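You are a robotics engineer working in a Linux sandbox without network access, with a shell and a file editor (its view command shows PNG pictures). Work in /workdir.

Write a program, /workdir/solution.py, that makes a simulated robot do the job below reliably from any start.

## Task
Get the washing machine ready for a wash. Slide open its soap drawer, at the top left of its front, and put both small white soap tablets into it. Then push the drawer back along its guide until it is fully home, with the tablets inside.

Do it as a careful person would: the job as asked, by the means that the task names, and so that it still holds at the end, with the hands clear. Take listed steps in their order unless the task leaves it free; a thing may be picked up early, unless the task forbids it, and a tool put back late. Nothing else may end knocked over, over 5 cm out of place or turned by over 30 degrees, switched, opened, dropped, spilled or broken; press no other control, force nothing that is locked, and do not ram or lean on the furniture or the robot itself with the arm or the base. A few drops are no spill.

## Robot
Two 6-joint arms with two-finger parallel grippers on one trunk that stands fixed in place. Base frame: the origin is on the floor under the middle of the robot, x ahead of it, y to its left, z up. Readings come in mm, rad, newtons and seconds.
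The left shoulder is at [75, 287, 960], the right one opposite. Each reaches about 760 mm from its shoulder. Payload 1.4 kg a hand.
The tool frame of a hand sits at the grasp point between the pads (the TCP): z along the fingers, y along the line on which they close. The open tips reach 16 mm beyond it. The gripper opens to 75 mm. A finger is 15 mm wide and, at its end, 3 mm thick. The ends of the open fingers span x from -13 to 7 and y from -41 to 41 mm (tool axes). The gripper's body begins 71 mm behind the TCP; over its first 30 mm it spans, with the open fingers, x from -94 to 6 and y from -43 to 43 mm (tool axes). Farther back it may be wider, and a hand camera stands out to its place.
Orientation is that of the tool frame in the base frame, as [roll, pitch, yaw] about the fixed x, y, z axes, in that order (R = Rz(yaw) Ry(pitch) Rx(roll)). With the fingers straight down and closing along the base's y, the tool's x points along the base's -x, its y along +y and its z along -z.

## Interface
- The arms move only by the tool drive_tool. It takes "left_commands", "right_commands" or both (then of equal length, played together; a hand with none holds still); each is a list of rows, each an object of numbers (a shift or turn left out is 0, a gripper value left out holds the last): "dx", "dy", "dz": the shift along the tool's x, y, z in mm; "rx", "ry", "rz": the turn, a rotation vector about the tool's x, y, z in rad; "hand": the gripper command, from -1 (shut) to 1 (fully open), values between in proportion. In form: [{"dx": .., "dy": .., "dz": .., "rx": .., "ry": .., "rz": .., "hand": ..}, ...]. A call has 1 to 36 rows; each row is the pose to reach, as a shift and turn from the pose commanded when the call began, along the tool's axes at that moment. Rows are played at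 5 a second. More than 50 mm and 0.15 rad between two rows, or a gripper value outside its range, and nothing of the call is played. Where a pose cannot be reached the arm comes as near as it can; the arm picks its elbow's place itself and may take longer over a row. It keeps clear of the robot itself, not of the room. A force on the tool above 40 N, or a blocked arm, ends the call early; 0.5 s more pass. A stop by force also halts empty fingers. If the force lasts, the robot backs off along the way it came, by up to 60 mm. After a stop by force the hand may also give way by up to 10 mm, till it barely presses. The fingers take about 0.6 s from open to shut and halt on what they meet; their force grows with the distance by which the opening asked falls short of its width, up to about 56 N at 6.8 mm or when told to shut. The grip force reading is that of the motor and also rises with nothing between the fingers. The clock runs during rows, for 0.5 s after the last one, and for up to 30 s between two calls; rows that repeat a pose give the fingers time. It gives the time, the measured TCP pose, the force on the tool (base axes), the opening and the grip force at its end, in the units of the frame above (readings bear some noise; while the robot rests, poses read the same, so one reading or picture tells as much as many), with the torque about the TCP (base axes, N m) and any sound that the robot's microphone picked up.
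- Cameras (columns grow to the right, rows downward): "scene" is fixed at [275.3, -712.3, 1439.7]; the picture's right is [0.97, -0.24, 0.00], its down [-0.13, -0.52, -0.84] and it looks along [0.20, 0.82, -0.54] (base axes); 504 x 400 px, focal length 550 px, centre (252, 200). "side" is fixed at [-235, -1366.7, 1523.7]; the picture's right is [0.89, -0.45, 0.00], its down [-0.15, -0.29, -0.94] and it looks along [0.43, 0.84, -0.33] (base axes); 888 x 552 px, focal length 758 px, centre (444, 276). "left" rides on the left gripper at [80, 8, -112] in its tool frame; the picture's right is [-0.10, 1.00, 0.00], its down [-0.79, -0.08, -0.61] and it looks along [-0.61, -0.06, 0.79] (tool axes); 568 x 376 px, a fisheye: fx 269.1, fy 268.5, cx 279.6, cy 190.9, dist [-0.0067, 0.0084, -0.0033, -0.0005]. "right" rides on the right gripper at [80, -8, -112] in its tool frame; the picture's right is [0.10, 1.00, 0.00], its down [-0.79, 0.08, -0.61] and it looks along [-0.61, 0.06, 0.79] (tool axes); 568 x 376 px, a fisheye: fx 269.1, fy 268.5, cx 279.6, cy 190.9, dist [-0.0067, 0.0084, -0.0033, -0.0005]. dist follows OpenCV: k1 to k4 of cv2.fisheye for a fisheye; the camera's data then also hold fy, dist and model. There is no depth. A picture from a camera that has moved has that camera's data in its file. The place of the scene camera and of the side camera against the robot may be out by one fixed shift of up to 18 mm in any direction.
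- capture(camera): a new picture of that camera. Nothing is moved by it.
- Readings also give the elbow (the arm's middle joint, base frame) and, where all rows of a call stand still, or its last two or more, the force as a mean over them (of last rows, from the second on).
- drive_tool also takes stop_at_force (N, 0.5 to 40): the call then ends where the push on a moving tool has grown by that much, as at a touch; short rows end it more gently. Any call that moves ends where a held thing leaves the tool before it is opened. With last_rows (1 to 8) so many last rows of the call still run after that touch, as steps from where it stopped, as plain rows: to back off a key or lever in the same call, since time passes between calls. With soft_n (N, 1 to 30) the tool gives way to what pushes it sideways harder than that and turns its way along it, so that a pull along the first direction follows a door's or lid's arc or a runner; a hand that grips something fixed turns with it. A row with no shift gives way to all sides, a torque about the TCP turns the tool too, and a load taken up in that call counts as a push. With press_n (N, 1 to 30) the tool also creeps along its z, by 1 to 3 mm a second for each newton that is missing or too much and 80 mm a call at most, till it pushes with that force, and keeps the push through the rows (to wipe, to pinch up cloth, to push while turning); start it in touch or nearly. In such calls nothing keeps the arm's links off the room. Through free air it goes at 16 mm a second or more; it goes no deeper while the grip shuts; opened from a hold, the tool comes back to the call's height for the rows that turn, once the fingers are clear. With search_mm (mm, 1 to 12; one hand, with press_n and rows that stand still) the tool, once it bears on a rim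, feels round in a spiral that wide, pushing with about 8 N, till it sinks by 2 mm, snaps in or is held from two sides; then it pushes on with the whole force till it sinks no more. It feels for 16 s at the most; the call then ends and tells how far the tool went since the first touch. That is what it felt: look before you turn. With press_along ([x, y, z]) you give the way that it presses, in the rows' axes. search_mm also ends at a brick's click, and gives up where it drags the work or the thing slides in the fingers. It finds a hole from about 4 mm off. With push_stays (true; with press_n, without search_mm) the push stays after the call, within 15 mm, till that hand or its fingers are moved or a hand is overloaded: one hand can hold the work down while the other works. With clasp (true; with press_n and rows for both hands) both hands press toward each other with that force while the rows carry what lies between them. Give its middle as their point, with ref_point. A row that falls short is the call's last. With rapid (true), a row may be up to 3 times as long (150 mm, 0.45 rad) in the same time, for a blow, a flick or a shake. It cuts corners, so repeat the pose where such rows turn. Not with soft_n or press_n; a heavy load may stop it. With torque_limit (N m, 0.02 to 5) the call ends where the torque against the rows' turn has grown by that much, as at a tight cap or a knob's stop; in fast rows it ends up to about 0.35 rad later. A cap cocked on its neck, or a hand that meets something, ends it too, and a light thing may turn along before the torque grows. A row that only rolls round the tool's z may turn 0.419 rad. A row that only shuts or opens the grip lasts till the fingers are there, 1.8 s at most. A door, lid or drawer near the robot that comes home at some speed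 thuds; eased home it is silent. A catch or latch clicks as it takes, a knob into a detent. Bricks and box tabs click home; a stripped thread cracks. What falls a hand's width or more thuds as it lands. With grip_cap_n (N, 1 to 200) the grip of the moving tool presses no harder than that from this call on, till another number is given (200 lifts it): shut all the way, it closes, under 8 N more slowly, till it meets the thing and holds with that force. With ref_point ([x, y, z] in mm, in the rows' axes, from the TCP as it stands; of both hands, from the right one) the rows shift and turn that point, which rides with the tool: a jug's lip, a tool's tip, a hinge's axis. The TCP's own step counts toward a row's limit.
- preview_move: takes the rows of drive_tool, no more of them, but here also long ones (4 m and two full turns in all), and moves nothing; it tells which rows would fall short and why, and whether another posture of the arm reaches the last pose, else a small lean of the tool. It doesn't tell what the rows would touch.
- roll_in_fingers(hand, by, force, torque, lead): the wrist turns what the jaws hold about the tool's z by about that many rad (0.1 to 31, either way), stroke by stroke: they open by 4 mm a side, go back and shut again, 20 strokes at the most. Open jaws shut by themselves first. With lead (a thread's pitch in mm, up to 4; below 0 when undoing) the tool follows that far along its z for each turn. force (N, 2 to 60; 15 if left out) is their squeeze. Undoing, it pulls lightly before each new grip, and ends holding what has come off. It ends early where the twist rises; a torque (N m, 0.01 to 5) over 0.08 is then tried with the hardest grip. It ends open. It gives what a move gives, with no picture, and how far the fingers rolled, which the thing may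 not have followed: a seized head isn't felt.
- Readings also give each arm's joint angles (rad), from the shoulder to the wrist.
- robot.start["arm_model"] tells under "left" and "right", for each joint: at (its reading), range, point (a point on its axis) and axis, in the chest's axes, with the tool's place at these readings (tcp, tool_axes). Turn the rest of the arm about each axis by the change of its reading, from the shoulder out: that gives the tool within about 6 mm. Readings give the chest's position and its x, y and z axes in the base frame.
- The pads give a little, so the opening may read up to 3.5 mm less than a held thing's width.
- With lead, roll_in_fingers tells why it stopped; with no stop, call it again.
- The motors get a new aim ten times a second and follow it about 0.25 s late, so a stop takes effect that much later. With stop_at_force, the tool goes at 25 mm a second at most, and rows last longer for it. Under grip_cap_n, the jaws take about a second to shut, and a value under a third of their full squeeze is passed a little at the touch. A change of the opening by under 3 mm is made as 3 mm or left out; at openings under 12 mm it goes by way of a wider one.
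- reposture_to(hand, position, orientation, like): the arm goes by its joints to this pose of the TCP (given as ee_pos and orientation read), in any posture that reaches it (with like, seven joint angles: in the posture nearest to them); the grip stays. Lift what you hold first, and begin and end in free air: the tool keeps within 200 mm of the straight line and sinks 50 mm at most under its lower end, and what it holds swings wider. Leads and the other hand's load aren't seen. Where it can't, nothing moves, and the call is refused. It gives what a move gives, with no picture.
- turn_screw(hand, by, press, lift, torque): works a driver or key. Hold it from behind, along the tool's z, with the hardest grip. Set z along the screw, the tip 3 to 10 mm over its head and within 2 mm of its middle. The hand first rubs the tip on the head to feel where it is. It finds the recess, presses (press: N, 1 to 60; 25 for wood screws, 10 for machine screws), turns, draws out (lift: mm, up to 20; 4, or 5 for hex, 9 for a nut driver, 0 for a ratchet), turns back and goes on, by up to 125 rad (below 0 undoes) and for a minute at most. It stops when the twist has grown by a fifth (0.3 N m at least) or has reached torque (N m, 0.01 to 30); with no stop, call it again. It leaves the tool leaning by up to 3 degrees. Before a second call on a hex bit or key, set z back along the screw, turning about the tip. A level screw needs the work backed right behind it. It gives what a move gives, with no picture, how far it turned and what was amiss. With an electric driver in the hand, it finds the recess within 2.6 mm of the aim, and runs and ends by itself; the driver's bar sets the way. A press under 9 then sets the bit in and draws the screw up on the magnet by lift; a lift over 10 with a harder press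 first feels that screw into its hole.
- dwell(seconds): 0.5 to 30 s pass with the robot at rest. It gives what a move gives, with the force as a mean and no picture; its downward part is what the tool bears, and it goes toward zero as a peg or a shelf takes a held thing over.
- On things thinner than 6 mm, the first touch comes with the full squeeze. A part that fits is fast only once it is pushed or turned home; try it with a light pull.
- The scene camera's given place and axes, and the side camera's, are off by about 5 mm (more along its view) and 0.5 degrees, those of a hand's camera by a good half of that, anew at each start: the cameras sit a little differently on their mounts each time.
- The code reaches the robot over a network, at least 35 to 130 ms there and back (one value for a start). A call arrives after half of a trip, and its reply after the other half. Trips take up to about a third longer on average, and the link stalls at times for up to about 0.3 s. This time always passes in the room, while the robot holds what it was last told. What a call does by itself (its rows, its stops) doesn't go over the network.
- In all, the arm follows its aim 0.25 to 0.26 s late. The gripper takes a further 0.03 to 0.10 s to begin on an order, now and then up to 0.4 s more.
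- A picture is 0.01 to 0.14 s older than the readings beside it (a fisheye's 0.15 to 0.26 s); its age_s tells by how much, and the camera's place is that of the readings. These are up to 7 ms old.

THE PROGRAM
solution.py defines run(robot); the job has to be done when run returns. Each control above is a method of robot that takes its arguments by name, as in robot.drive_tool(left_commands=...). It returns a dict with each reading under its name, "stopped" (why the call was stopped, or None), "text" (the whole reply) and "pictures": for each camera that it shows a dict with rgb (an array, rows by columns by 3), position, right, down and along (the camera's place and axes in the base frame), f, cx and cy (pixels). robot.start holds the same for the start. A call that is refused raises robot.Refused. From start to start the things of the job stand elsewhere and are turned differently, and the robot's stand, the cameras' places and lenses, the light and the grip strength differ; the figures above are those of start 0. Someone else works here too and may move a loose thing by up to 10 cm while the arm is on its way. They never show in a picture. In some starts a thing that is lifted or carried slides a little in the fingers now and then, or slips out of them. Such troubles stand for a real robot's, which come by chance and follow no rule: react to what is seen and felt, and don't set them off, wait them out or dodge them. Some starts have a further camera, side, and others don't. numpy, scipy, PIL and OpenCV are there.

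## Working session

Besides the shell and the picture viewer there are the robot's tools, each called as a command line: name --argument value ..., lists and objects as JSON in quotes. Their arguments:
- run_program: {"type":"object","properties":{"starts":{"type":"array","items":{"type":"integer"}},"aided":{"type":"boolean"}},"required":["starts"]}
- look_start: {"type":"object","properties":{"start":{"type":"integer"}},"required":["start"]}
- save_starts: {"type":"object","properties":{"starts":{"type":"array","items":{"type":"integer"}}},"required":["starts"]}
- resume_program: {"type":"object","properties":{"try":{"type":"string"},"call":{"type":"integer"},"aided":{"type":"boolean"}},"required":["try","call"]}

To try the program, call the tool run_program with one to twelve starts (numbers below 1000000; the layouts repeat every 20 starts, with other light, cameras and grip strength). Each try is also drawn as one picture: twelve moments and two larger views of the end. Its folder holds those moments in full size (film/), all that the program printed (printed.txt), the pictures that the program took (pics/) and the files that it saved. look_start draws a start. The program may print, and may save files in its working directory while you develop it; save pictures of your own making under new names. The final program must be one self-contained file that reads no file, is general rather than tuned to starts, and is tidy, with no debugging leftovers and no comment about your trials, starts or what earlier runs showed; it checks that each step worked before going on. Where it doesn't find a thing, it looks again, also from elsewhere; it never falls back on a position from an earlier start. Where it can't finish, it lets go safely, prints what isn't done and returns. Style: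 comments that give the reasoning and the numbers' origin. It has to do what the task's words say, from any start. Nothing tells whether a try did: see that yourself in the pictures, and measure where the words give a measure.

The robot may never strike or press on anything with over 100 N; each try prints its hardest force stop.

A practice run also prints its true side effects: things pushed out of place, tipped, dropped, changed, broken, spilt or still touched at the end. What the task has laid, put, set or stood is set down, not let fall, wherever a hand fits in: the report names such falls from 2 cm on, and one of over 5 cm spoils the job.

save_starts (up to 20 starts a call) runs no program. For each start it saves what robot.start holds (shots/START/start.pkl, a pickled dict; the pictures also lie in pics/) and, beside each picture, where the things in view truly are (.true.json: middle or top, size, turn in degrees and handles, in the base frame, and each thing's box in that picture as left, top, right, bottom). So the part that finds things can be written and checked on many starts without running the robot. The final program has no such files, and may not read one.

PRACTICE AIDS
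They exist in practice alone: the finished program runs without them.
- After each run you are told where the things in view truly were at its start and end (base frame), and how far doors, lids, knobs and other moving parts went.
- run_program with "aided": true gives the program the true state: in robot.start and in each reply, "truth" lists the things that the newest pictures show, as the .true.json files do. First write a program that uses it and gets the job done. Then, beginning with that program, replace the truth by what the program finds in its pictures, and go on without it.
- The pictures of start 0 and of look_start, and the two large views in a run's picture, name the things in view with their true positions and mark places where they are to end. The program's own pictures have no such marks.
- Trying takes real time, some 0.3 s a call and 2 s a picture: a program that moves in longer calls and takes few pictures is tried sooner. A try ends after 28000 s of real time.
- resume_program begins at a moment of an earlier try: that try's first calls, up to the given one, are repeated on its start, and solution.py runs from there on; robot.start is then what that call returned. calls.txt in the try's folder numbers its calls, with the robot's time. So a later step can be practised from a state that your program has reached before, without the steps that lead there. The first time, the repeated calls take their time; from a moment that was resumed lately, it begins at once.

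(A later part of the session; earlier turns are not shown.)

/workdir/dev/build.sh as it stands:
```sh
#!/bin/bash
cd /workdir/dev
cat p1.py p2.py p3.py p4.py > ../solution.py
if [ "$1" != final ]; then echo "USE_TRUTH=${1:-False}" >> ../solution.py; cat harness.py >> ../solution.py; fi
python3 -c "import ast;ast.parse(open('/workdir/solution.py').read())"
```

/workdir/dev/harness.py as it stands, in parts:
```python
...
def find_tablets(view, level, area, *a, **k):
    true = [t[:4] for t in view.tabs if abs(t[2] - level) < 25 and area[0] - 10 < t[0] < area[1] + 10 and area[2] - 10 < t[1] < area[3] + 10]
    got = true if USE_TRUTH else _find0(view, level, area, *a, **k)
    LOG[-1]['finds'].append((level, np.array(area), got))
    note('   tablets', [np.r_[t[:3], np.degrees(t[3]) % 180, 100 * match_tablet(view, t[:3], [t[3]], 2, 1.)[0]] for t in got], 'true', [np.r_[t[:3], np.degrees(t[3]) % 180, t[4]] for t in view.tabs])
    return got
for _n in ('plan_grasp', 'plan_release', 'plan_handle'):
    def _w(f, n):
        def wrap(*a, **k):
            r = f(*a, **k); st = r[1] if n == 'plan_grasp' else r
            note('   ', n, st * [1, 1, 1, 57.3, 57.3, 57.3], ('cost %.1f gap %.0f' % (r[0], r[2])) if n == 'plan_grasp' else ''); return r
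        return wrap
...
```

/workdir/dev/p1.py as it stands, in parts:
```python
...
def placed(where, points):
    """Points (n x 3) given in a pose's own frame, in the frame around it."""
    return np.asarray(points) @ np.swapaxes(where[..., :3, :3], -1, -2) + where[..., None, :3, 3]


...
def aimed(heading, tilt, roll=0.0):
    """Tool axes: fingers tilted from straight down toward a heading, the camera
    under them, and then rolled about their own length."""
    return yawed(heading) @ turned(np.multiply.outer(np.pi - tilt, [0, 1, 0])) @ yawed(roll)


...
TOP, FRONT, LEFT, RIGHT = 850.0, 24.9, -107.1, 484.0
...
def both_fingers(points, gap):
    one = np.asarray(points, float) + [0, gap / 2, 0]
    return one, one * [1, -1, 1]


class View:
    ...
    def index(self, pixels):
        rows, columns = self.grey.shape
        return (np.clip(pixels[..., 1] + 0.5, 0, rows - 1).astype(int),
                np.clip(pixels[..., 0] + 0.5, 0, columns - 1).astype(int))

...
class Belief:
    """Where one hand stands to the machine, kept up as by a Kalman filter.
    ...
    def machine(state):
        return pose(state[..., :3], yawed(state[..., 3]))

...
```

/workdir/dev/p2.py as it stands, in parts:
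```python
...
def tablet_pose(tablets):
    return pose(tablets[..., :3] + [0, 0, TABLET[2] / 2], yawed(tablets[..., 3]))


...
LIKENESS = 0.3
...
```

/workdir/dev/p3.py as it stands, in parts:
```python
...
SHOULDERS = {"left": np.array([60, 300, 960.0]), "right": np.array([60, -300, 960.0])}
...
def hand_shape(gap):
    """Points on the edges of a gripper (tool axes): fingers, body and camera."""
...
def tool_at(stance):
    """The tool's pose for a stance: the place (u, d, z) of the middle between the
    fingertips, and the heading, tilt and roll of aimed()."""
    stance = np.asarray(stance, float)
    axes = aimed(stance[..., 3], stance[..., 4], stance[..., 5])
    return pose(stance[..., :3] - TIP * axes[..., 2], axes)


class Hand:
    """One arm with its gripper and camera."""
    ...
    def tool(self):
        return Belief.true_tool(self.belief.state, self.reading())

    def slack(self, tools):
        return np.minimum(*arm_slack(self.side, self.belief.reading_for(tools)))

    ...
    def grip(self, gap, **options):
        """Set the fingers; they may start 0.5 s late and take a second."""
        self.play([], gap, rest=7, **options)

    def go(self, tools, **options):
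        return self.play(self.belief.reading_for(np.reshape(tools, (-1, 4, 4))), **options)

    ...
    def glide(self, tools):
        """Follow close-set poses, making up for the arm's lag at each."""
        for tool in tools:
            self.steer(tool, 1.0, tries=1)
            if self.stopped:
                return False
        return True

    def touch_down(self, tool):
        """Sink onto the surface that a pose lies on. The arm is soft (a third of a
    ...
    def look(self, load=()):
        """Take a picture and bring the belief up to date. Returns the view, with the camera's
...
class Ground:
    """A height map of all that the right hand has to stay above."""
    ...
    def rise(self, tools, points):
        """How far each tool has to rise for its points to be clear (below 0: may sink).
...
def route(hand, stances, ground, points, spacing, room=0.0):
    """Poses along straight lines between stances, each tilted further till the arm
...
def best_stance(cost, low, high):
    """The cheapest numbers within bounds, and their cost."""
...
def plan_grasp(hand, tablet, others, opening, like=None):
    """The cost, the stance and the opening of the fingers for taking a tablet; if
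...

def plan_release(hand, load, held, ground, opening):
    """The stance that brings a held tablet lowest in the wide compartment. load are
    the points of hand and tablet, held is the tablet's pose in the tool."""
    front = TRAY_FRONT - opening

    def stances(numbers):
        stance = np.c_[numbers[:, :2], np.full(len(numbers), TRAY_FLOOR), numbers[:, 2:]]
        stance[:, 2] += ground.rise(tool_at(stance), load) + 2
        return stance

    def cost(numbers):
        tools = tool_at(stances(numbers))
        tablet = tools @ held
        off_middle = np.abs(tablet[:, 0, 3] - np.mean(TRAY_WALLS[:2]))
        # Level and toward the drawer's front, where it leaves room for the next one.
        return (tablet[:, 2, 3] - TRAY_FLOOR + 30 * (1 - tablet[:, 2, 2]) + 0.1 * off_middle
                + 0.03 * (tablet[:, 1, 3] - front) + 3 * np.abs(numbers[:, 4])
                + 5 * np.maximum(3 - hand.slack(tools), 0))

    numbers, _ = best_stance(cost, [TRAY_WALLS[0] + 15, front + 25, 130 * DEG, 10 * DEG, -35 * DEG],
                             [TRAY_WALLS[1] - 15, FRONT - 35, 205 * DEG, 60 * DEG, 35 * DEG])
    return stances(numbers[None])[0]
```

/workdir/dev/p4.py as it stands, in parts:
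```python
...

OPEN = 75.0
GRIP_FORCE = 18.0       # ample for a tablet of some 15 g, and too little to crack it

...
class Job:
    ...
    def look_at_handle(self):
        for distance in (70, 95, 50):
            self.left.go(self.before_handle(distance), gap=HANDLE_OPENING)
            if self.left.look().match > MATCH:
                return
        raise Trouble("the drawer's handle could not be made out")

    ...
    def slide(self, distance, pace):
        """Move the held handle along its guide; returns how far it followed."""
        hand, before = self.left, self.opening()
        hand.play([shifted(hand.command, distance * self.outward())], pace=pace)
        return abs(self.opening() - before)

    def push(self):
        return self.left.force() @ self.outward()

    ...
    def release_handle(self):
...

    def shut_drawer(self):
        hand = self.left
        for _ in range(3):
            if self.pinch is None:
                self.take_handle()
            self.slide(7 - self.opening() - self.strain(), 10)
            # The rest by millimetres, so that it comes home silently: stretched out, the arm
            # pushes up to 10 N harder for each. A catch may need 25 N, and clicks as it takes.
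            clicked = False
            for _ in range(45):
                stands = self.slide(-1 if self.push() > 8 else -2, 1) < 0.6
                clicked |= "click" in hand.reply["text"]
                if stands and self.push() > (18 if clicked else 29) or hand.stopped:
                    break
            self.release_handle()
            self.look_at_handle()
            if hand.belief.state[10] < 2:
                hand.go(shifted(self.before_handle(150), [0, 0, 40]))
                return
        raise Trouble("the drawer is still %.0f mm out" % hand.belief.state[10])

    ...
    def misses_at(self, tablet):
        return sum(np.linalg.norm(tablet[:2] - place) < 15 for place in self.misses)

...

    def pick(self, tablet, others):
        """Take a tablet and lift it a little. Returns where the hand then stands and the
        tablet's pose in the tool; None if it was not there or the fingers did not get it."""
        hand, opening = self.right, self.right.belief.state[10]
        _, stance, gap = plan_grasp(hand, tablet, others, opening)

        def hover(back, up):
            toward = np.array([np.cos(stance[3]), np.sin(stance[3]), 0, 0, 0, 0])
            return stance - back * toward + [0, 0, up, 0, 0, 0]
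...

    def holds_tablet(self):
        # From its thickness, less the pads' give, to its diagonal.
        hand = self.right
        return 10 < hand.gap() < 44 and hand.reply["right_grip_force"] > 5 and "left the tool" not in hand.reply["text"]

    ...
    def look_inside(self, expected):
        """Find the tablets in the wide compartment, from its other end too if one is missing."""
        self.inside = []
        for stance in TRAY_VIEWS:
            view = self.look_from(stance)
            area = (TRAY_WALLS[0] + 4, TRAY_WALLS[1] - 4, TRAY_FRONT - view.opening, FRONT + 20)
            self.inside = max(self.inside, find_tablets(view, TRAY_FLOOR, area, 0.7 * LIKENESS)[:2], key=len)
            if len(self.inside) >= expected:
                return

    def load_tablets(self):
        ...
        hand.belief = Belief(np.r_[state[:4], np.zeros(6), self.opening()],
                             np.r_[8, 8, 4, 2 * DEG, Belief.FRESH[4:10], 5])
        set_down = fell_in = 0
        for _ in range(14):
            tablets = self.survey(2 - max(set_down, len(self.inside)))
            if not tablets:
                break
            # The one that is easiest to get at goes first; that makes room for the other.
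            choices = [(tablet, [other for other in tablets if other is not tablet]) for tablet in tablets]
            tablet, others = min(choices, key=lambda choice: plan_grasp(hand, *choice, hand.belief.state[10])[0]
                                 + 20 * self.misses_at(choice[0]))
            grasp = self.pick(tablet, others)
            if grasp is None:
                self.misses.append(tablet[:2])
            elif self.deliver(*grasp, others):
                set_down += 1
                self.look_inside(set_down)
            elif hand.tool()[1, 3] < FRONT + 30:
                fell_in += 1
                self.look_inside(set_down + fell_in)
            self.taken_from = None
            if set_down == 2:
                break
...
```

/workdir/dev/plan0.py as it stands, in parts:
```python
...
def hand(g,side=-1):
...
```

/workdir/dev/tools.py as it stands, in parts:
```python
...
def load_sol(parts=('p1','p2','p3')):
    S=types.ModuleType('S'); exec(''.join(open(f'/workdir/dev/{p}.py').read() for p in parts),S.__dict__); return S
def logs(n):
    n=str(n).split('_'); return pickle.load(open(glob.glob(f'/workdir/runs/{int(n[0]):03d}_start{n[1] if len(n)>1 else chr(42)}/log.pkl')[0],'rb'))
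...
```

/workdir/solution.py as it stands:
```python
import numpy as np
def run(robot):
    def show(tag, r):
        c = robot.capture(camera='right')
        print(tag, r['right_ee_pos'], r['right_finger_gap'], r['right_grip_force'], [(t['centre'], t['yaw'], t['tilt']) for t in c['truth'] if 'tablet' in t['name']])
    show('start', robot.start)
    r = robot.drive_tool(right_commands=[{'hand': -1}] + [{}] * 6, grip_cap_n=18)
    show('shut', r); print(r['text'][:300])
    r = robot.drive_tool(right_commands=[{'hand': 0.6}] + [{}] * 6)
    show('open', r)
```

View /workdir/runs/010_start103/film/07_122s.png

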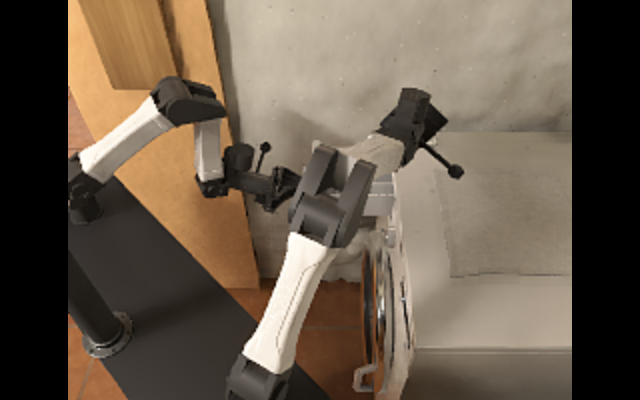

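```bash
cd /workdir/dev && cp p3.py p3_r10.bak && cp p4.py p4_r10.bak && python3 - <<'E'
import re
s=open('p3.py').read()
s=s.replace('''def plan_release(hand''','''def plan_drag(hand, tablet, others, opening, like=None):
    """As plan_grasp, but for laying the shut fingertips on a tablet's top. Rolled on its
    side the hand can lie flatter than for a grasp, and so reaches some 30 mm farther."""
    ground, shape = Ground(opening, others, 3), hand_shape(0)
    tips = np.vstack(both_fingers([(7, 3, 0), (-8, 3, 0)], 0))

    def stances(numbers):
        place = placed(tablet_pose(tablet), np.c_[numbers[:, 3:], np.full(len(numbers), TABLET[2] / 2)])
        place[:, 2] -= (tips @ aimed(*numbers.T[:3])[:, 2].T).min(0)
        return np.c_[place, numbers[:, :3]]

    def cost(numbers):
        tools = tool_at(stances(numbers))
        change = 0 if like is None else np.square((numbers[:, :3] - like[3:]) / (8 * DEG)).sum(1)
        return (change + ((numbers[:, 1] / DEG - 30) / 20) ** 2 + (numbers[:, 2] / (60 * DEG)) ** 2
                + np.square(numbers[:, 3:] / 4).sum(1)
                + 3 * np.maximum(4 - hand.slack(tools), 0) + 3 * np.maximum(ground.rise(tools, shape) + 4, 0))

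    numbers, value = best_stance(cost, [80 * DEG, 10 * DEG, -100 * DEG, -12, -6],
                                 [210 * DEG, 75 * DEG, 100 * DEG, 12, 6])
    return value, stances(numbers[None])[0], 0.0


def plan_release(hand''')
open('p3.py','w').write(s)
E
cat > t19.py <<'E'
from tools import *
S=load_sol(); L=logs('10_103'); e=L[12]
class H: 
    side='right'; slack=S.Hand.slack
h=H(); h.belief=S.Belief(e['state'],np.ones(11))
M=S.Belief.machine(e['state']); sh=S.placed(np.linalg.inv(M),[S.SHOULDERS['right']])[0]; print(sh)
p0=np.array([-60,129.]); dr=(p0-sh[:2]); R0=np.linalg.norm(dr); dr/=R0
for R in (720,735,745,755,765,775,785,795):
    p=sh[:2]+dr*R; out=[]
    for yaw in (0,30,60,90,120,150):
        c,st,g=S.plan_grasp(h,np.r_[p,850,np.radians(yaw)],[],197); out.append('%5.1f(%2.0f,%3.0f)'%(c,*np.degrees(st[4:])))
    c,st,g=S.plan_drag(h,np.r_[p,850,1.5],[],197)
    print(R,p,*out,'| drag %.1f'%c,st[:3],np.degrees(st[3:]))
E
python3 t19.py
```

```text
[ 602.2 -260.   953.7]
720 [-18.6 104.7]  21.1(69, 22)   6.9(67,  7)   7.3(66,  5)  20.1(68, 23)   6.5(66,  9)   6.2(66,  5) | drag 2.7 [-18.3 104.5 869.8] [164.2  58.6 -49.3]
735 [-31.5 112.3]  33.0(70, 29)  16.9(69, 23)  15.7(68, 15)  31.1(70, 30)  16.6(68, 25)  15.8(67, 18) | drag 3.5 [-31.  112.  869.4] [165.1  61.6 -60.1]
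745 [-40.2 117.3]  45.5(67,-55)  31.7(70, 36)  30.5(70, 27)  44.7(68,-53)  29.3(70, 36)  29.6(70, 30) | drag 4.2 [-39.6 117.1 868.9] [165.3  63.9 -67.7]
755 [-48.8 122.4]  55.2(70,-60)  60.8(70, 56)  60.6(70, 27)  55.8(70,-57)  58.5(70, 55)  60.3(70, 32) | drag 5.0 [-48.1 122.1 868.6] [165.6  67.4 -72.4]
765 [-57.4 127.5]  84.8(70,-60)  90.8(70, 53)  91.9(70, 28)  85.8(70,-57)  88.4(70, 55)  89.8(70, 30) | drag 6.6 [-54.3 125.6 866.9] [165.2  67.8 -88.7]
775 [-66.  132.5] 114.8(70,-60) 120.7(70, 55) 123.2(70, 34) 115.7(70,-57) 118.4(70, 55) 121.4(70, 33) | drag 25.2 [-60.8 121.7 866.9] [166.2  67.9 -88.8]
785 [-74.6 137.6] 145.4(70,-60) 150.7(70, 55) 154.5(70, 35) 145.7(70,-57) 148.4(70, 54) 153.0(70, 39) | drag 55.4 [-69.4 126.7 866.9] [166.3  67.9 -88.7]
795 [-83.3 142.7] 175.6(70,-60) 180.7(70, 55) 186.5(70, 39) 175.7(70,-57) 178.3(70, 54) 184.2(70, 39) | drag 85.4 [-78.1 131.4 866.9] [165.9  68.1 -88.7]
```

```bash
cd /workdir/dev && python3 - <<'E'
s=open('p4.py').read()
a=s.index('    def pick(self'); b=s.index('    def holds_tablet')
s=s[:a]+'''    def approach(self, plan, tablet, others):
        """Lower the hand onto a tablet as a planner says. Returns the tablet as last seen
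        and the stance; None if it is no longer there or the hand was stopped."""
        hand, opening = self.right, self.right.belief.state[10]
        _, stance, gap = plan(hand, tablet, others, opening)
        # Two looks on the way in: the arm's error shifts, and the tablet may have been moved.
        for back, up in ((70, 85), (22, 42)):
            ground = self.ground(others + [tablet], 5)
            hand.go(route(hand, [short_of(stance, back, up)], ground, hand_shape(gap), 30, room=10), gap=gap)
            seen = find_tablets(hand.look(), TOP, np.repeat(tablet[:2], 2) + [-25, 25, -25, 25], 0.85 * LIKENESS)
            if not seen:
                return None
            tablet = seen[0]
            _, stance, gap = plan(hand, tablet, others, opening, stance if up < 50 else None)
        if abs(gap - hand.gap()) > 3:
            hand.grip(gap)
        way = [short_of(stance, back, up) for back, up in ((22, 42), (4, 22), (0, 12))]
        if not hand.glide(route(hand, way, self.ground(others, 2), hand_shape(gap), 16)):
            self.withdraw(stance, others)
            return None
        hand.touch_down(tool_at(stance))
        return tablet, stance

    def withdraw(self, stance, others):
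        hand, way = self.right, [short_of(stance, 0, 15), short_of(stance, 12, 32)]
        hand.go(route(hand, way, self.ground(others, 2), hand_shape(hand.gap()), 20), pace=8)
        return way[-1]

    def draw_near(self, tablet, others):
        """Slide a tablet under the fingertips toward the shoulder, but not near the top's edge."""
        hand = self.right
        reached = self.approach(plan_drag, tablet, others)
        if reached:
            _, start = reached
            toward = placed(np.linalg.inv(Belief.machine(hand.belief.state)), [SHOULDERS["right"]])[0, :2] - start[:2]
            end = start + np.r_[60 * toward / np.linalg.norm(toward), np.zeros(4)]
            end[1] = max(end[1], FRONT + 35)
            # Aiming 2 mm too low at each step builds up a light press.
            hand.glide(tool_at(np.linspace(start, end, 9) - [0, 0, 2, 0, 0, 0]))
            self.withdraw(end, others)

    def pick(self, tablet, others):
        """Take a tablet and lift it a little. Returns where the hand then stands and the
        tablet's pose in the tool; None if it was not there or the fingers did not get it."""
        hand = self.right
        reached = self.approach(plan_grasp, tablet, others)
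        if not reached:
            return None
        tablet, stance = reached
        hand.grip(0, grip_cap_n=GRIP_FORCE)
        held = np.linalg.inv(hand.tool()) @ tablet_pose(tablet)
        held[1, 3] = 0      # the fingers centre it
        taken = self.holds_tablet()
        if taken:
            self.taken_from = stance
        elif hand.gap() > 3:
            # Just enough to free it: slanted fingers that open wide would wedge against the top.
            hand.grip(hand.gap() + 10)
        lifted = self.withdraw(stance, others)
        return (lifted, held) if taken and self.holds_tablet() else None

'''+s[b:]
s=s.replace('''OPEN = 75.0
''','''def short_of(stance, back, up):
    return stance + np.r_[-back * np.cos(stance[3]), -back * np.sin(stance[3]), up, 0, 0, 0]


OPEN = 75.0
''')
old=s[s.index("            choices = [(tablet"):s.index("            if grasp is None:")]
s=s.replace(old,'''            choices = [(tablet, [other for other in tablets if other is not tablet]) for tablet in tablets]
            costs = [plan_grasp(hand, *choice, hand.belief.state[10])[0] + 5 * self.misses_at(choice[0])
                     for choice in choices]
            tablet, others = choices[np.argmin(costs)]
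            # A cost of 13 stands for fingers some 20 degrees askew and 12 off level.
            grasp = self.pick(tablet, others) if min(costs) < 13 else self.draw_near(tablet, others)
''')
s=s.replace('''            clicked = False
            for _ in range(45):
                stands = self.slide(-1 if self.push() > 8 else -2, 1) < 0.6
                clicked |= "click" in hand.reply["text"]
                if stands and self.push() > (18 if clicked else 29) or hand.stopped:
                    break
            self.release_handle()
            self.look_at_handle()
            if hand.belief.state[10] < 2:
''','''            for _ in range(45):
                stands = self.slide(-1 if self.push() > 8 else -2, 1) < 0.6
                clicked |= "click" in hand.reply["text"]
                at_stop = stands and self.push() > (18 if clicked else 29) or hand.stopped
                if at_stop:
                    break
            self.release_handle()
            self.look_at_handle()
            # The picture, good to 4 mm along the guide, tells home from a jam on the way.
            if at_stop and hand.belief.state[10] < 6:
''').replace('''    def shut_drawer(self):
        hand = self.left
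''','''    def shut_drawer(self):
        hand, clicked = self.left, False
''').replace("TRAY_FLOOR, area, 0.7 * LIKENESS)[:2]","TRAY_FLOOR, area, 0.85 * LIKENESS)[:2]")
open('p4.py','w').write(s)
h=open('harness.py').read()
h=h.replace("('plan_grasp', 'plan_release', 'plan_handle')","('plan_grasp', 'plan_drag', 'plan_release', 'plan_handle')").replace("r[1] if n == 'plan_grasp' else r","r[1] if n in ('plan_grasp', 'plan_drag') else r").replace("if n == 'plan_grasp' else ''","if n in ('plan_grasp', 'plan_drag') else ''")
open('harness.py','w').write(h)
E
./build.sh && grep -n "click" /workdir/runs/010_start109/trace.txt | cut -c1-50,120-330 | head -3
```

```text
115:92 158s l slide<shut_drawer tip [ -3.4  14.  7  ['heard: click']
```

run_program --starts '[103,0,104,107]' --aided true

```text
start 103: the program ran to its end; ended at 155 s after 93 calls; force stops 0; side effects: none; picture: runs/012_start103/film.png
truly, at the start (base frame, mm): washing machine soap drawer middle [737.0, -121.0, 770.0], slid to 0.0 (shut 0.0, open 200.0); dishwasher tablet middle [721.0, -99.0, 857.0], turned -45.0 degrees; dishwasher tablet middle [682.0, -125.0, 857.0], turned 74.0 degrees; washing machine start button middle [367.0, -374.0, 760.0], slid to -0.0 (shut 0.0, open 2.0); washing machine power button middle [441.0, -300.0, 760.0], slid to -0.0 (shut 0.0, open 2.0); bread board middle [346.0, 459.0, 1165.0], turned -45.0 degrees
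truly, at the end (base frame, mm): washing machine soap drawer middle [737.0, -121.0, 770.0], slid to 0.0 (shut 0.0, open 200.0); dishwasher tablet middle [774.0, -89.0, 762.0], turned -49.0 degrees; dishwasher tablet middle [772.0, -91.0, 748.0], turned 133.0 degrees; washing machine program dial middle [545.0, -184.0, 776.0], turned to -0.0 degrees (shut 0.0, open 315.0); washing machine power button middle [441.0, -300.0, 760.0], slid to -0.0 (shut 0.0, open 2.0); face cloth middle [723.0, -368.0, 853.0], its own corners [[501.0, -365.0, 853.0], [713.0, -581.0, 853.0], [933.0, -372.0, 853.0], [721.0, -157.0, 853.0]], 100% lying open
truly, parts that move: washing machine soap drawer slides from 0 (shut) to 200 (open) mm: 0 at the start, 0 to 197.5 on the way, 0 at the end; washing machine start button slides from 0 (shut) to 2 (open) mm: -0 at the start, -0 to -0 on the way, -0 at the end; washing machine power button slides from 0 (shut) to 2 (open) mm: -0 at the start, -0 to -0 on the way, -0 at the end; washing machine program dial turns from 0 (shut) to 315 (open) degrees: -0 at the start, -0 to -0 on the way, -0 at the end; washing machine door turns from 0 (shut) to 130 (open) degrees: 0 at the start, 0 to 0 on the way, 0 at the end
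Done: both tablets are in the drawer, and it is home.
calls 93 looks 16 real 498s low matches []

start 0: the program ran to its end; ended at 173 s after 106 calls; force stops 0; side effects: none; picture: runs/012_start0/film.png
truly, at the start (base frame, mm): washing machine soap drawer middle [667.0, -121.0, 770.0], slid to 0.0 (shut 0.0, open 200.0); dishwasher tablet middle [638.0, -90.0, 857.0], turned -112.0 degrees; dishwasher tablet middle [559.0, -177.0, 857.0], turned -159.0 degrees; washing machine power button middle [370.0, -299.0, 760.0], slid to -0.0 (shut 0.0, open 2.0); washing machine program dial middle [474.0, -184.0, 776.0], turned to -0.0 degrees (shut 0.0, open 315.0); washing machine start button middle [296.0, -374.0, 760.0], slid to -0.0 (shut 0.0, open 2.0); bread board middle [275.0, 460.0, 1165.0], turned -45.0 degrees; face cloth middle [652.0, -368.0, 853.0], its own corners [[430.0, -365.0, 853.0], [642.0, -581.0, 853.0], [863.0, -372.0, 853.0], [651.0, -156.0, 853.0]], 100% lying open
truly, at the end (base frame, mm): washing machine soap drawer middle [667.0, -121.0, 770.0], slid to 0.0 (shut 0.0, open 200.0); dishwasher tablet middle [694.0, -80.0, 762.0], turned -127.0 degrees; dishwasher tablet middle [694.0, -86.0, 748.0], turned -134.0 degrees; washing machine program dial middle [474.0, -184.0, 776.0], turned to -0.0 degrees (shut 0.0, open 315.0); face cloth middle [652.0, -368.0, 853.0], its own corners [[430.0, -365.0, 853.0], [642.0, -581.0, 853.0], [863.0, -372.0, 853.0], [651.0, -156.0, 853.0]], 100% lying open; washing machine power button middle [370.0, -299.0, 760.0], slid to -0.0 (shut 0.0, open 2.0)
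truly, parts that move: washing machine soap drawer slides from 0 (shut) to 200 (open) mm: 0 at the start, 0 to 197.4 on the way, 0 at the end; washing machine power button slides from 0 (shut) to 2 (open) mm: -0 at the start, -0 to -0 on the way, -0 at the end; washing machine program dial turns from 0 (shut) to 315 (open) degrees: -0 at the start, -0 to -0 on the way, -0 at the end; washing machine start button slides from 0 (shut) to 2 (open) mm: -0 at the start, -0 to -0 on the way, -0 at the end; washing machine door turns from 0 (shut) to 130 (open) degrees: 0 at the start, 0 to 0 on the way, 0 at the end
Done: both tablets are in the drawer, and it is home.
calls 106 looks 16 real 533s low matches []

start 104: the program ran to its end; ended at 165 s after 98 calls; force stops 0; side effects: none; picture: runs/012_start104/film.png
truly, at the start (base frame, mm): washing machine soap drawer middle [737.0, -121.0, 770.0], slid to 0.0 (shut 0.0, open 200.0); dishwasher tablet middle [735.0, -92.0, 857.0], turned -65.0 degrees; dishwasher tablet middle [684.0, -134.0, 857.0], turned 75.0 degrees; washing machine start button middle [367.0, -374.0, 760.0], slid to -0.0 (shut 0.0, open 2.0); washing machine power button middle [441.0, -300.0, 760.0], slid to -0.0 (shut 0.0, open 2.0); bread board middle [346.0, 459.0, 1165.0], turned -45.0 degrees
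truly, at the end (base frame, mm): washing machine soap drawer middle [737.0, -121.0, 770.0], slid to 0.0 (shut 0.0, open 200.0); dishwasher tablet middle [748.0, -103.0, 753.0], turned -46.0 degrees; dishwasher tablet middle [774.0, -88.0, 748.0], turned 133.0 degrees; washing machine program dial middle [545.0, -184.0, 776.0], turned to -0.0 degrees (shut 0.0, open 315.0); washing machine power button middle [441.0, -300.0, 760.0], slid to -0.0 (shut 0.0, open 2.0); face cloth middle [723.0, -368.0, 853.0], its own corners [[501.0, -365.0, 853.0], [713.0, -581.0, 853.0], [933.0, -372.0, 853.0], [721.0, -157.0, 853.0]], 100% lying open
truly, parts that move: washing machine soap drawer slides from 0 (shut) to 200 (open) mm: 0 at the start, 0 to 197.3 on the way, 0 at the end; washing machine start button slides from 0 (shut) to 2 (open) mm: -0 at the start, -0 to -0 on the way, -0 at the end; washing machine power button slides from 0 (shut) to 2 (open) mm: -0 at the start, -0 to -0 on the way, -0 at the end; washing machine program dial turns from 0 (shut) to 315 (open) degrees: -0 at the start, -0 to -0 on the way, -0 at the end; washing machine door turns from 0 (shut) to 130 (open) degrees: 0 at the start, 0 to 0 on the way, 0 at the end
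Done: both tablets are in the drawer, and it is home.
calls 98 looks 16 real 534s low matches []

start 107: the program ran to its end; ended at 209 s after 130 calls; force stops 0; side effects: none; picture: runs/012_start107/film.png
truly, at the start (base frame, mm): washing machine soap drawer middle [737.0, -192.0, 770.0], slid to 0.0 (shut 0.0, open 200.0); dishwasher tablet middle [740.0, -172.0, 857.0], turned -124.0 degrees; dishwasher tablet middle [661.0, -251.0, 857.0], turned -140.0 degrees; washing machine start button middle [367.0, -444.0, 760.0], slid to -0.0 (shut 0.0, open 2.0); bread board middle [346.0, 389.0, 1165.0], turned -45.0 degrees; washing machine power button middle [441.0, -370.0, 760.0], slid to -0.0 (shut 0.0, open 2.0)
truly, at the end (base frame, mm): washing machine soap drawer middle [596.0, -51.0, 770.0], slid to 199.3 (shut 0.0, open 200.0); dishwasher tablet middle [820.0, -202.0, 857.0], turned -125.0 degrees; washing machine soap drawer inside top [644.0, -36.0, 741.0], turned -135.0 degrees; dishwasher tablet middle [620.0, -16.0, 748.0], turned -134.0 degrees; washing machine program dial middle [545.0, -255.0, 776.0], turned to -0.0 degrees (shut 0.0, open 315.0); washing machine power button middle [441.0, -370.0, 760.0], slid to -0.0 (shut 0.0, open 2.0); face cloth middle [723.0, -438.0, 853.0], its own corners [[501.0, -436.0, 853.0], [713.0, -652.0, 853.0], [934.0, -442.0, 853.0], [721.0, -227.0, 853.0]], 100% lying open; washing machine door middle [545.0, -265.0, 442.0], turned to 0.0 degrees (shut 0.0, open 130.0)
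truly, parts that move: washing machine soap drawer slides from 0 (shut) to 200 (open) mm: 0 at the start, 0 to 199.3 on the way, 199.3 at the end; washing machine start button slides from 0 (shut) to 2 (open) mm: -0 at the start, -0 to -0 on the way, -0 at the end; washing machine power button slides from 0 (shut) to 2 (open) mm: -0 at the start, -0 to -0 on the way, -0 at the end; washing machine program dial turns from 0 (shut) to 315 (open) degrees: -0 at the start, -0 to -0 on the way, -0 at the end; washing machine door turns from 0 (shut) to 130 (open) degrees: 0 at the start, 0 to 0 on the way, 0 at the end
Stopped, because only 1 of the tablets got into the drawer. Not done: put both tablets in, push the drawer home.
calls 130 looks 24 real 708s low matches ['14:0.00', '16:0.00', '17:0.00', '19:0.00', '20:0.00']
```

```bash
cd /workdir && ls runs | tail -5; sed 's/  */ /g' runs/012_start107/trace.txt | grep -vE "slide<" | sed 's/state.*true s/s/; s/lag.*F /F /' | cut -c1-190 | awk '/LOOK 9 /{f=1} f' | head -75
```

```text
011_start103
012_start0
012_start103
012_start104
012_start107
48 LOOK 9 r look_from<survey match 0.87 jump [ 0.2 -1.5 -1.1] [ 1.9 -0.5 -0.1] s [199.3]
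 tablets [([-11. , 91.8, 850. , 15. , 56.5])] true [([-11.3, 93.3, 850. , 11. , 0. ]), ([ -36.8, -101.8, 741. , 1. , 0. ])]
 plan_grasp [-13.2 97.2 858. 110.8 62.3 3. ] cost 4.0 gap 60
 plan_grasp [-13.2 97.2 858. 110.8 62.3 3. ] cost 4.0 gap 60
49 92s r approach<pick tip [ 14.9 32.3 946.1] F [-4.6 -2.7 -0.1] gap 59.7 0.1 slk 32 86 
50 LOOK 10 r approach<pick match 0.93 jump [-0.2 1. 1.7] [0. 0. 0.2] s [199.3]
 tablets [([-14.5, 92.4, 850. , 15. , 62. ])] true [([-11.3, 93.3, 850. , 11. , 0. ]), ([ -36.8, -101.8, 741. , 1. , 0. ])]
 plan_grasp [-16.6 97.9 858.1 111.1 63.1 3. ] cost 4.1 gap 60
51 95s r approach<pick tip [ -7.7 77.4 906.5] F [9.3 3.9 1.5] gap 59.7 0.0 slk 13 90 
52 LOOK 11 r approach<pick match 0.93 jump [ 3.5 -2.5 -1. ] [-0.4 0.5 -0.1] s [199.3]
 tablets [] true [([-48.1, 162.6, 850. , 6. , 0. ]), ([ -36.8, -101.8, 741. , 1. , 0. ])]
53 97s r look_from<survey tip [108.4 -31.8 953. ] F [ 3.3 1.9 -0.3] gap 74.5 0.0 slk 46 68 
54 LOOK 12 r look_from<survey match 0.87 jump [-3.5 -0.6 -1.8] [ 0.4 -0.5 -0.3] s [199.3]
 tablets [([-47.7, 161.9, 850. , 7.5, 51.6])] true [([-48.1, 162.6, 850. , 6. , 0. ]), ([ -36.8, -101.8, 741. , 1. , 0. ])]
 plan_grasp [-50.6 158.2 868.8 128.3 70. 57.2] cost 52.8 gap 60
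 plan_drag [-47.2 161.6 868.9 128.1 67.4 69.2] cost 4.8 gap 0
55 104s r approach<draw_near tip [ -4.2 103.8 958.7] F [3.4 0.2 0.6] gap 14.5 0.0 slk 60 73 
56 LOOK 13 r approach<draw_near match 1.00 jump [-1.6 -1.6 0.4] [-0.8 0.4 -0. ] s [199.3]
 tablets [([-50.3, 162.3, 850. , 15. , 47.7])] true [([-48.1, 162.6, 850. , 6. , 0. ]), ([ -36.8, -101.8, 741. , 1. , 0. ])]
 plan_drag [-49.7 161.9 869.1 128.1 69.2 67.4] cost 5.1 gap 0
57 106s r approach<draw_near tip [-35.3 143.2 919. ] F [-9.6 -1.1 0.3] gap 0.0 0.2 slk 22 77 
58 LOOK 14 r approach<draw_near match 0.00 jump [0. 0. 0.] [-0. 0. 0.] s [199.3]
 tablets [([-47.6, 165.4, 850. , 15. , 46.7])] true [([-48.1, 162.6, 850. , 6. , 0. ]), ([ -36.8, -101.8, 741. , 1. , 0. ])]
 plan_drag [-47. 164.9 869.1 128. 69.1 67.4] cost 5.1 gap 0
59 108s r steer<glide tip [-40.3 153.4 900.5] F [-9.4 -1.4 0.6] gap 0.0 0.0 slk 13 78 
60 109s r steer<glide tip [-44.8 163. 891.4] F [-9.3 -0.4 1.5] gap 0.0 0.0 slk 5 78 
61 110s r steer<glide tip [-47.4 164.4 882.1] F [-4.2 -0.2 1. ] gap 0.0 0.1 slk 3 78 
62 111s r steer<touch_down tip [-47.3 164.5 880.9] F [-4.4 -0.9 1.4] gap 0.0 0.1 slk 3 78 
63 112s r steer<touch_down tip [-46.2 165. 871.4] F [-7.6 0.4 1.9] gap 0.0 0.1 slk 3 78 
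64 113s r steer<touch_down tip [-47.5 165.7 872.9] F [0.8 0.9 2. ] gap 0.0 0.1 slk 4 78 
65 114s r steer<touch_down tip [-47.3 165.9 869.5] F [-6.4 -0.5 3. ] gap 0.0 0.0 slk 3 77 
66 115s r steer<touch_down tip [-47.7 166. 869.2] F [-8.9 -1.2 3.1] gap 0.0 0.0 slk 3 77 
67 116s r steer<glide tip [-48. 165.6 869.4] F [-4.8 -0.7 2.6] gap 0.0 0.0 slk 4 77 
68 117s r steer<glide tip [-44.1 162.8 869.3] F [ 9.7 1.9 -0.7] gap 0.0 0.2 slk 11 77 
69 118s r steer<glide tip [-36.1 156.5 869.3] F [ 8.5 0.9 -0.2] gap 0.0 0.1 slk 19 78 
70 119s r steer<glide tip [-26.2 148.3 857.4] F [5.3 0.8 1. ] gap 0.0 0.0 slk 28 78 
71 120s r steer<glide tip [-21.9 145.5 855.9] F [ 7.7 -0.1 -1.2] gap 0.0 0.1 slk 35 78 
72 122s r steer<glide tip [-15.1 139.8 856.4] F [ 7.5 0.7 -2.8] gap 0.0 0.1 slk 43 78 
73 123s r steer<glide tip [-10.3 136.7 866.3] F [ 7.1 0.4 -2.6] gap 0.0 0.1 slk 50 78 
74 124s r steer<glide tip [ -5.6 133.4 867.3] F [ 6.3 2. -1.8] gap 0.0 0.0 slk 57 78 
75 125s r steer<glide tip [ 1.9 128.7 866.8] F [ 5.8 1.8 -1.7] gap 0.0 0.1 slk 64 78 
76 127s r withdraw<draw_near tip [ 8.9 119.4 893.5] F [ 5.8 0.8 -1.7] gap 0.0 0.2 slk 73 77 
77 130s r look_from<survey tip [110.7 -29.8 956.3] F [-2.7 -0.7 -1.6] gap 74.8 0.1 slk 45 67 
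78 LOOK 15 r look_from<survey match 0.82 jump [0.9 3.7 1.4] [ 1. -0.4 0.3] s [199.3]
 tablets [([-45.4, 162.3, 850. , 15. , 49.7])] true [([-46. , 163.3, 850. , 7. , 0. ]), ([ -36.8, -101.8, 741. , 1. , 0. ])]
 plan_grasp [-47.3 158.7 868.4 129.4 70. 52.2] cost 47.8 gap 60
 plan_drag [-44.7 161.9 869.1 127.7 67.3 66.5] cost 4.8 gap 0
79 136s r approach<draw_near tip [ -0.7 104.3 959.1] F [-12.4 -1.9 0. ] gap 23.8 0.0 slk 59 78 
80 LOOK 16 r approach<draw_near match 0.00 jump [0. 0. 0.] [ 0. -0. 0.] s [199.3]
 tablets [([-39.9, 162.7, 850. , 15. , 55.4])] true [([-46. , 163.3, 850. , 7. , 0. ]), ([ -36.8, -101.8, 741. , 1. , 0. ])]
 plan_drag [-39.4 162.3 868.4 130. 64.6 73.6] cost 4.5 gap 0
81 138s r approach<draw_near tip [-24.6 143.9 918.4] F [-10.1 -1.4 -0.1] gap 0.0 0.1 slk 22 68 
82 LOOK 17 r approach<draw_near match 0.00 jump [0. 0. 0.] [0. 0. 0.] s [199.3]
 tablets [([-39.6, 161.8, 850. , 7.5, 49.8])] true [([-46. , 163.3, 850. , 7. , 0. ]), ([ -36.8, -101.8, 741. , 1. , 0. ])]
 plan_drag [-39.2 161.5 868.4 129.6 63.9 73.3] cost 4.4 gap 0
83 140s r steer<glide tip [-32. 149.6 901.8] F [1.4 0.4 1. ] gap 0.0 0.1 slk 12 67 
84 141s r steer<glide tip [-37.2 158.7 889.7] F [-9.6 -0.9 0.5] gap 0.0 0.0 slk 4 68 
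85 142s r steer<glide tip [-40.8 162.3 880.3] F [-8.2 -0.8 0.7] gap 0.0 0.1 slk 1 68 
86 143s r steer<touch_down tip [-38.6 162.5 871.1] F [0.9 0.8 0.4] gap 0.0 0.1 slk 4 68 
87 144s r steer<touch_down tip [-40.1 163.5 868.8] F [12.1 2.1 -1.4] gap 0.0 0.0 slk 5 69 
88 145s r steer<touch_down tip [-39.5 163. 867.7] F [-2.4 -0.4 -0.5] gap 0.0 0.2 slk 4 68 
89 146s r steer<glide tip [-38.8 161.6 867.7] F [-4.1 -0.9 1.1] gap 0.0 0.0 slk 3 68 
90 147s r steer<glide tip [-34.9 157.8 868. ] F [ 8.9 1. -0.4] gap 0.0 0.0 slk 11 68 
91 148s r steer<glide tip [-24.9 150. 854.4] F [ 9.3 0.8 -0.1] gap 0.0 0.0 slk 20 68 
92 150s r steer<glide tip [-19.5 146.9 855.6] F [ 8.9 2.1 -2.2] gap 0.0 0.1 slk 27 69 
93 151s r steer<glide tip [-13.6 141.5 863.7] F [ 8.2 1. -2.4] gap 0.0 0.0 slk 36 69 
94 152s r steer<glide tip [ -9.1 138.6 866.8] F [ 7.7 1.2 -1.7] gap 0.0 0.1 slk 42 68 
95 153s r steer<glide tip [ -4.3 134. 865.6] F [ 7.2 1.2 -1. ] gap 0.0 0.1 slk 49 68 
96 154s r steer<glide tip [ 1.8 129.6 867.1] F [ 6.6 0. -1.4] gap 0.0 0.0 slk 57 68 
97 155s r steer<glide tip [ 8.6 124.4 866.7] F [ 5.8 1.1 -2. ] gap 0.0 0.1 slk 66 68 
98 157s r withdraw<draw_near tip [ 15.8 116.9 892.6] F [ 6.9 1. -1.5] gap 0.0 0.0 slk 72 68 
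99 161s r look_from<survey tip [111.7 -29.8 952.1] F [ 0.1 -1.1 -1.3] gap 75.1 0.1 slk 46 67 
100 LOOK 18 r look_from<survey match 0.88 jump [ 0.1 0.4 -0.8] [-0.1 0. 0. ] s [199.3]
 tablets [([-47. , 168.1, 850. , 15. , 55.6])] true [([-46.7, 168.3, 850. , 9. , 0. ]), ([ -36.8, -101.8, 741. , 1. , 0. ])]
 plan_grasp [-48.8 164.5 868.9 129.2 70. 59.7] cost 60.0 gap 60
```

```bash
cd /workdir && for s in 103 0; do echo == $s; sed 's/  */ /g' runs/012_start$s/trace.txt | grep -E "STOP|plan_drag|grip<|tablets" | sed 's/lag.*gap/gap/' | cut -c1-170; done
```

```text
== 103
12 19s l grip<take_handle tip [ 2.9 12.9 754.7] gap 28.3 51.1 slk 62 38 
 tablets [([ -0.5, 76.5, 850. , 90. , 53.6]), ([ 46.8, 68.4, 850. , 30. , 49. ])] true [([ 0. , 77.8, 850. , 90. , 0. ]), ([ 46. , 68.6, 850. , 29. , 0. ])]
 tablets [([ 46.7, 69.1, 850. , 30. , 43.3])] true [([ 0. , 77.8, 850. , 90. , 0. ]), ([ 46. , 68.6, 850. , 29. , 0. ])]
 tablets [([ 46.6, 67.5, 850. , 30. , 46.5])] true [([ 0. , 77.8, 850. , 90. , 0. ]), ([ 46. , 68.6, 850. , 29. , 0. ])]
28 49s r grip<pick tip [ 44.6 73. 857.1] gap 35.7 14.3 slk 5 87 
30 54s r deliver<load_tablets tip [-35.5 51.6 892.6] gap 35.7 14.4 slk 3 121 
31 56s r deliver<load_tablets tip [-45.7 -86.6 861.2] gap 35.7 14.6 slk 2 95 
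32 LOOK 7 r deliver<load_tablets match 0.65 jump [ 0.4 3.2 -2.8] [ 2.2 0.8 -0.5] state [ 667.6 -48.5 11. -134.3 -6.1 -2.8 -13. 1.1 -1.8 0.4 197.6] true s [197.4]
38 66s r grip<deliver tip [-47.6 -87.6 778.9] gap 47.6 0.0 slk 3 107 
44 74s r deliver<load_tablets tip [-37. -88.7 875.9] gap 47.6 0.0 slk 3 90 
 tablets [([-39.1, -87.7, 741. , 90. , 55. ])] true [([ -4.2, 83.4, 850. , 89. , 0. ]), ([-41.7, -89.8, 741. , 89. , 0. ])]
 tablets [([ -4.1, 82.2, 850. , 90. , 49.8])] true [([ -4.2, 83.4, 850. , 89. , 0. ]), ([-41.7, -89.8, 741. , 89. , 0. ])]
 tablets [([ -5.1, 83.8, 850. , 90. , 64. ])] true [([ -4.2, 83.4, 850. , 89. , 0. ]), ([-41.7, -89.8, 741. , 89. , 0. ])]
 tablets [([ -3.8, 86.8, 850. , 90. , 31.9])] true [([ -4.2, 83.4, 850. , 89. , 0. ]), ([-41.7, -89.8, 741. , 89. , 0. ])]
59 101s r grip<pick tip [ -7. 88.5 864.3] gap 35.3 14.6 slk 4 112 
61 105s r deliver<load_tablets tip [-34.5 52.9 895.3] gap 35.3 14.7 slk 3 118 
62 108s r deliver<load_tablets tip [-46.8 -85.2 867. ] gap 35.3 14.6 slk 2 93 
63 LOOK 12 r deliver<load_tablets match 0.67 jump [ 4.3 -2. -6.4] [ 0.2 0.3 -0. ] state [ 666. -47.7 6.2 -134.3 -2.5 -0.2 -10.2 0.9 -1.9 0.3 197.5] true s [197.4]
69 118s r grip<deliver tip [-47.1 -87.4 784.7] gap 47.6 0.0 slk 3 106 
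74 125s r deliver<load_tablets tip [-37.8 -86. 880.7] gap 47.6 0.1 slk 3 89 
 tablets [([-43.8, -86.1, 741. , 90. , 30.4])] true [([-44.5, -89.8, 755. , 86. , 0. ]), ([-41.7, -89.8, 741. , 88. , 0. ])]
 tablets [([-43. , -83.1, 741. , 90. , 36.5])] true [([-44.5, -89.8, 755. , 86. , 0. ]), ([-41.7, -89.8, 741. , 88. , 0. ])]
89 150s l grip<release_handle tip [ 2.4 12.4 755.8] gap 50.0 0.1 slk 62 38 
== 0
13 21s l grip<take_handle tip [ 17.3 11.5 754.2] gap 29.6 56.3 slk 109 30 
 tablets [([ 2.9, 61.8, 850. , 22.5, 68. ]), ([119.7, 68.1, 850. , 157.5, 64.2])] true [([ 2.1, 62.9, 850. , 23. , 0. ]), ([119.5, 68.6, 850. , 156. , 0. ])]
 tablets [([121. , 68.6, 850. , 157.5, 57.4])] true [([ 2.1, 62.9, 850. , 23. , 0. ]), ([119.5, 68.6, 850. , 156. , 0. ])]
 tablets [([120.6, 65.6, 850. , 157.5, 42.7])] true [([ 2.1, 62.9, 850. , 23. , 0. ]), ([119.5, 68.6, 850. , 156. , 0. ])]
30 50s r grip<pick tip [116.1 66.9 853.2] gap 23.8 14.5 slk 89 103 
32 56s r deliver<load_tablets tip [-32. 53.1 894.6] gap 23.8 14.4 slk 3 77 
33 59s r deliver<load_tablets tip [-41.9 -98.7 855.5] gap 23.8 14.0 slk 2 62 
34 LOOK 7 r deliver<load_tablets match 0.66 jump [ 7.6 -1.5 -3.1] [ 0.4 0.5 -0.3] state [ 597.1 -41.1 1.1 -135. 6.8 -1.2 2.5 -0.5 1.6 4.6 197.5] true s [197.3]
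44 74s r grip<deliver tip [-41.6 -99.3 755.1] gap 35.5 0.2 slk 4 80 
52 84s r deliver<load_tablets tip [-32.6 -99.9 882.7] gap 35.5 0.0 slk 2 59 
 tablets [([-39.2, -96.4, 741. , 0. , 60.1])] true [([ 2.1, 62.9, 850. , 23. , 0. ]), ([-39.6, -97.6, 741. , 1. , 0. ])]
 tablets [([ 3.1, 61.6, 850. , 22.5, 64. ])] true [([ 2.1, 62.9, 850. , 23. , 0. ]), ([-39.6, -97.6, 741. , 1. , 0. ])]
 tablets [([ 3.1, 61.4, 850. , 22.5, 47.6])] true [([ 2.1, 62.9, 850. , 23. , 0. ]), ([-39.6, -97.6, 741. , 1. , 0. ])]
 tablets [([ 2.4, 61.2, 850. , 22.5, 42.4])] true [([ 2.1, 62.9, 850. , 23. , 0. ]), ([-39.6, -97.6, 741. , 1. , 0. ])]
67 113s r grip<pick tip [ -2.5 58.6 855.4] gap 23.8 16.7 slk 4 69 
69 117s r deliver<load_tablets tip [-32.4 50.3 886.3] gap 23.4 16.0 slk 4 81 
70 120s r deliver<load_tablets tip [-40.7 -89.6 857.8] gap 23.4 15.6 slk 3 66 
71 LOOK 12 r deliver<load_tablets match 0.63 jump [ 0.1 4.5 -1.6] [ 0.9 1.3 -1. ] state [ 598.6 -37.2 2.7 -134.6 2.4 0.4 2.8 -0.7 1.3 4.2 196.9] true s [197.1]
79 133s r grip<deliver tip [ -50.1 -105.4 764.1] gap 35.5 0.0 slk 3 78 
85 142s r deliver<load_tablets tip [ -37.7 -107. 878.8] gap 35.5 0.2 slk 2 60 
 tablets [([-44.3, -97.2, 741. , 7.5, 44.8])] true [([ -45.3, -101.8, 755. , 8. , 0. ]), ([-39.6, -97.6, 741. , 1. , 0. ])]
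 tablets [([-43. , -96.4, 741. , 7.5, 42.8])] true [([ -45.3, -101.8, 755. , 8. , 0. ]), ([-39.6, -97.6, 741. , 1. , 0. ])]
102 169s l grip<release_handle tip [ 16.6 10.7 754.7] gap 49.9 0.1 slk 108 30 
```

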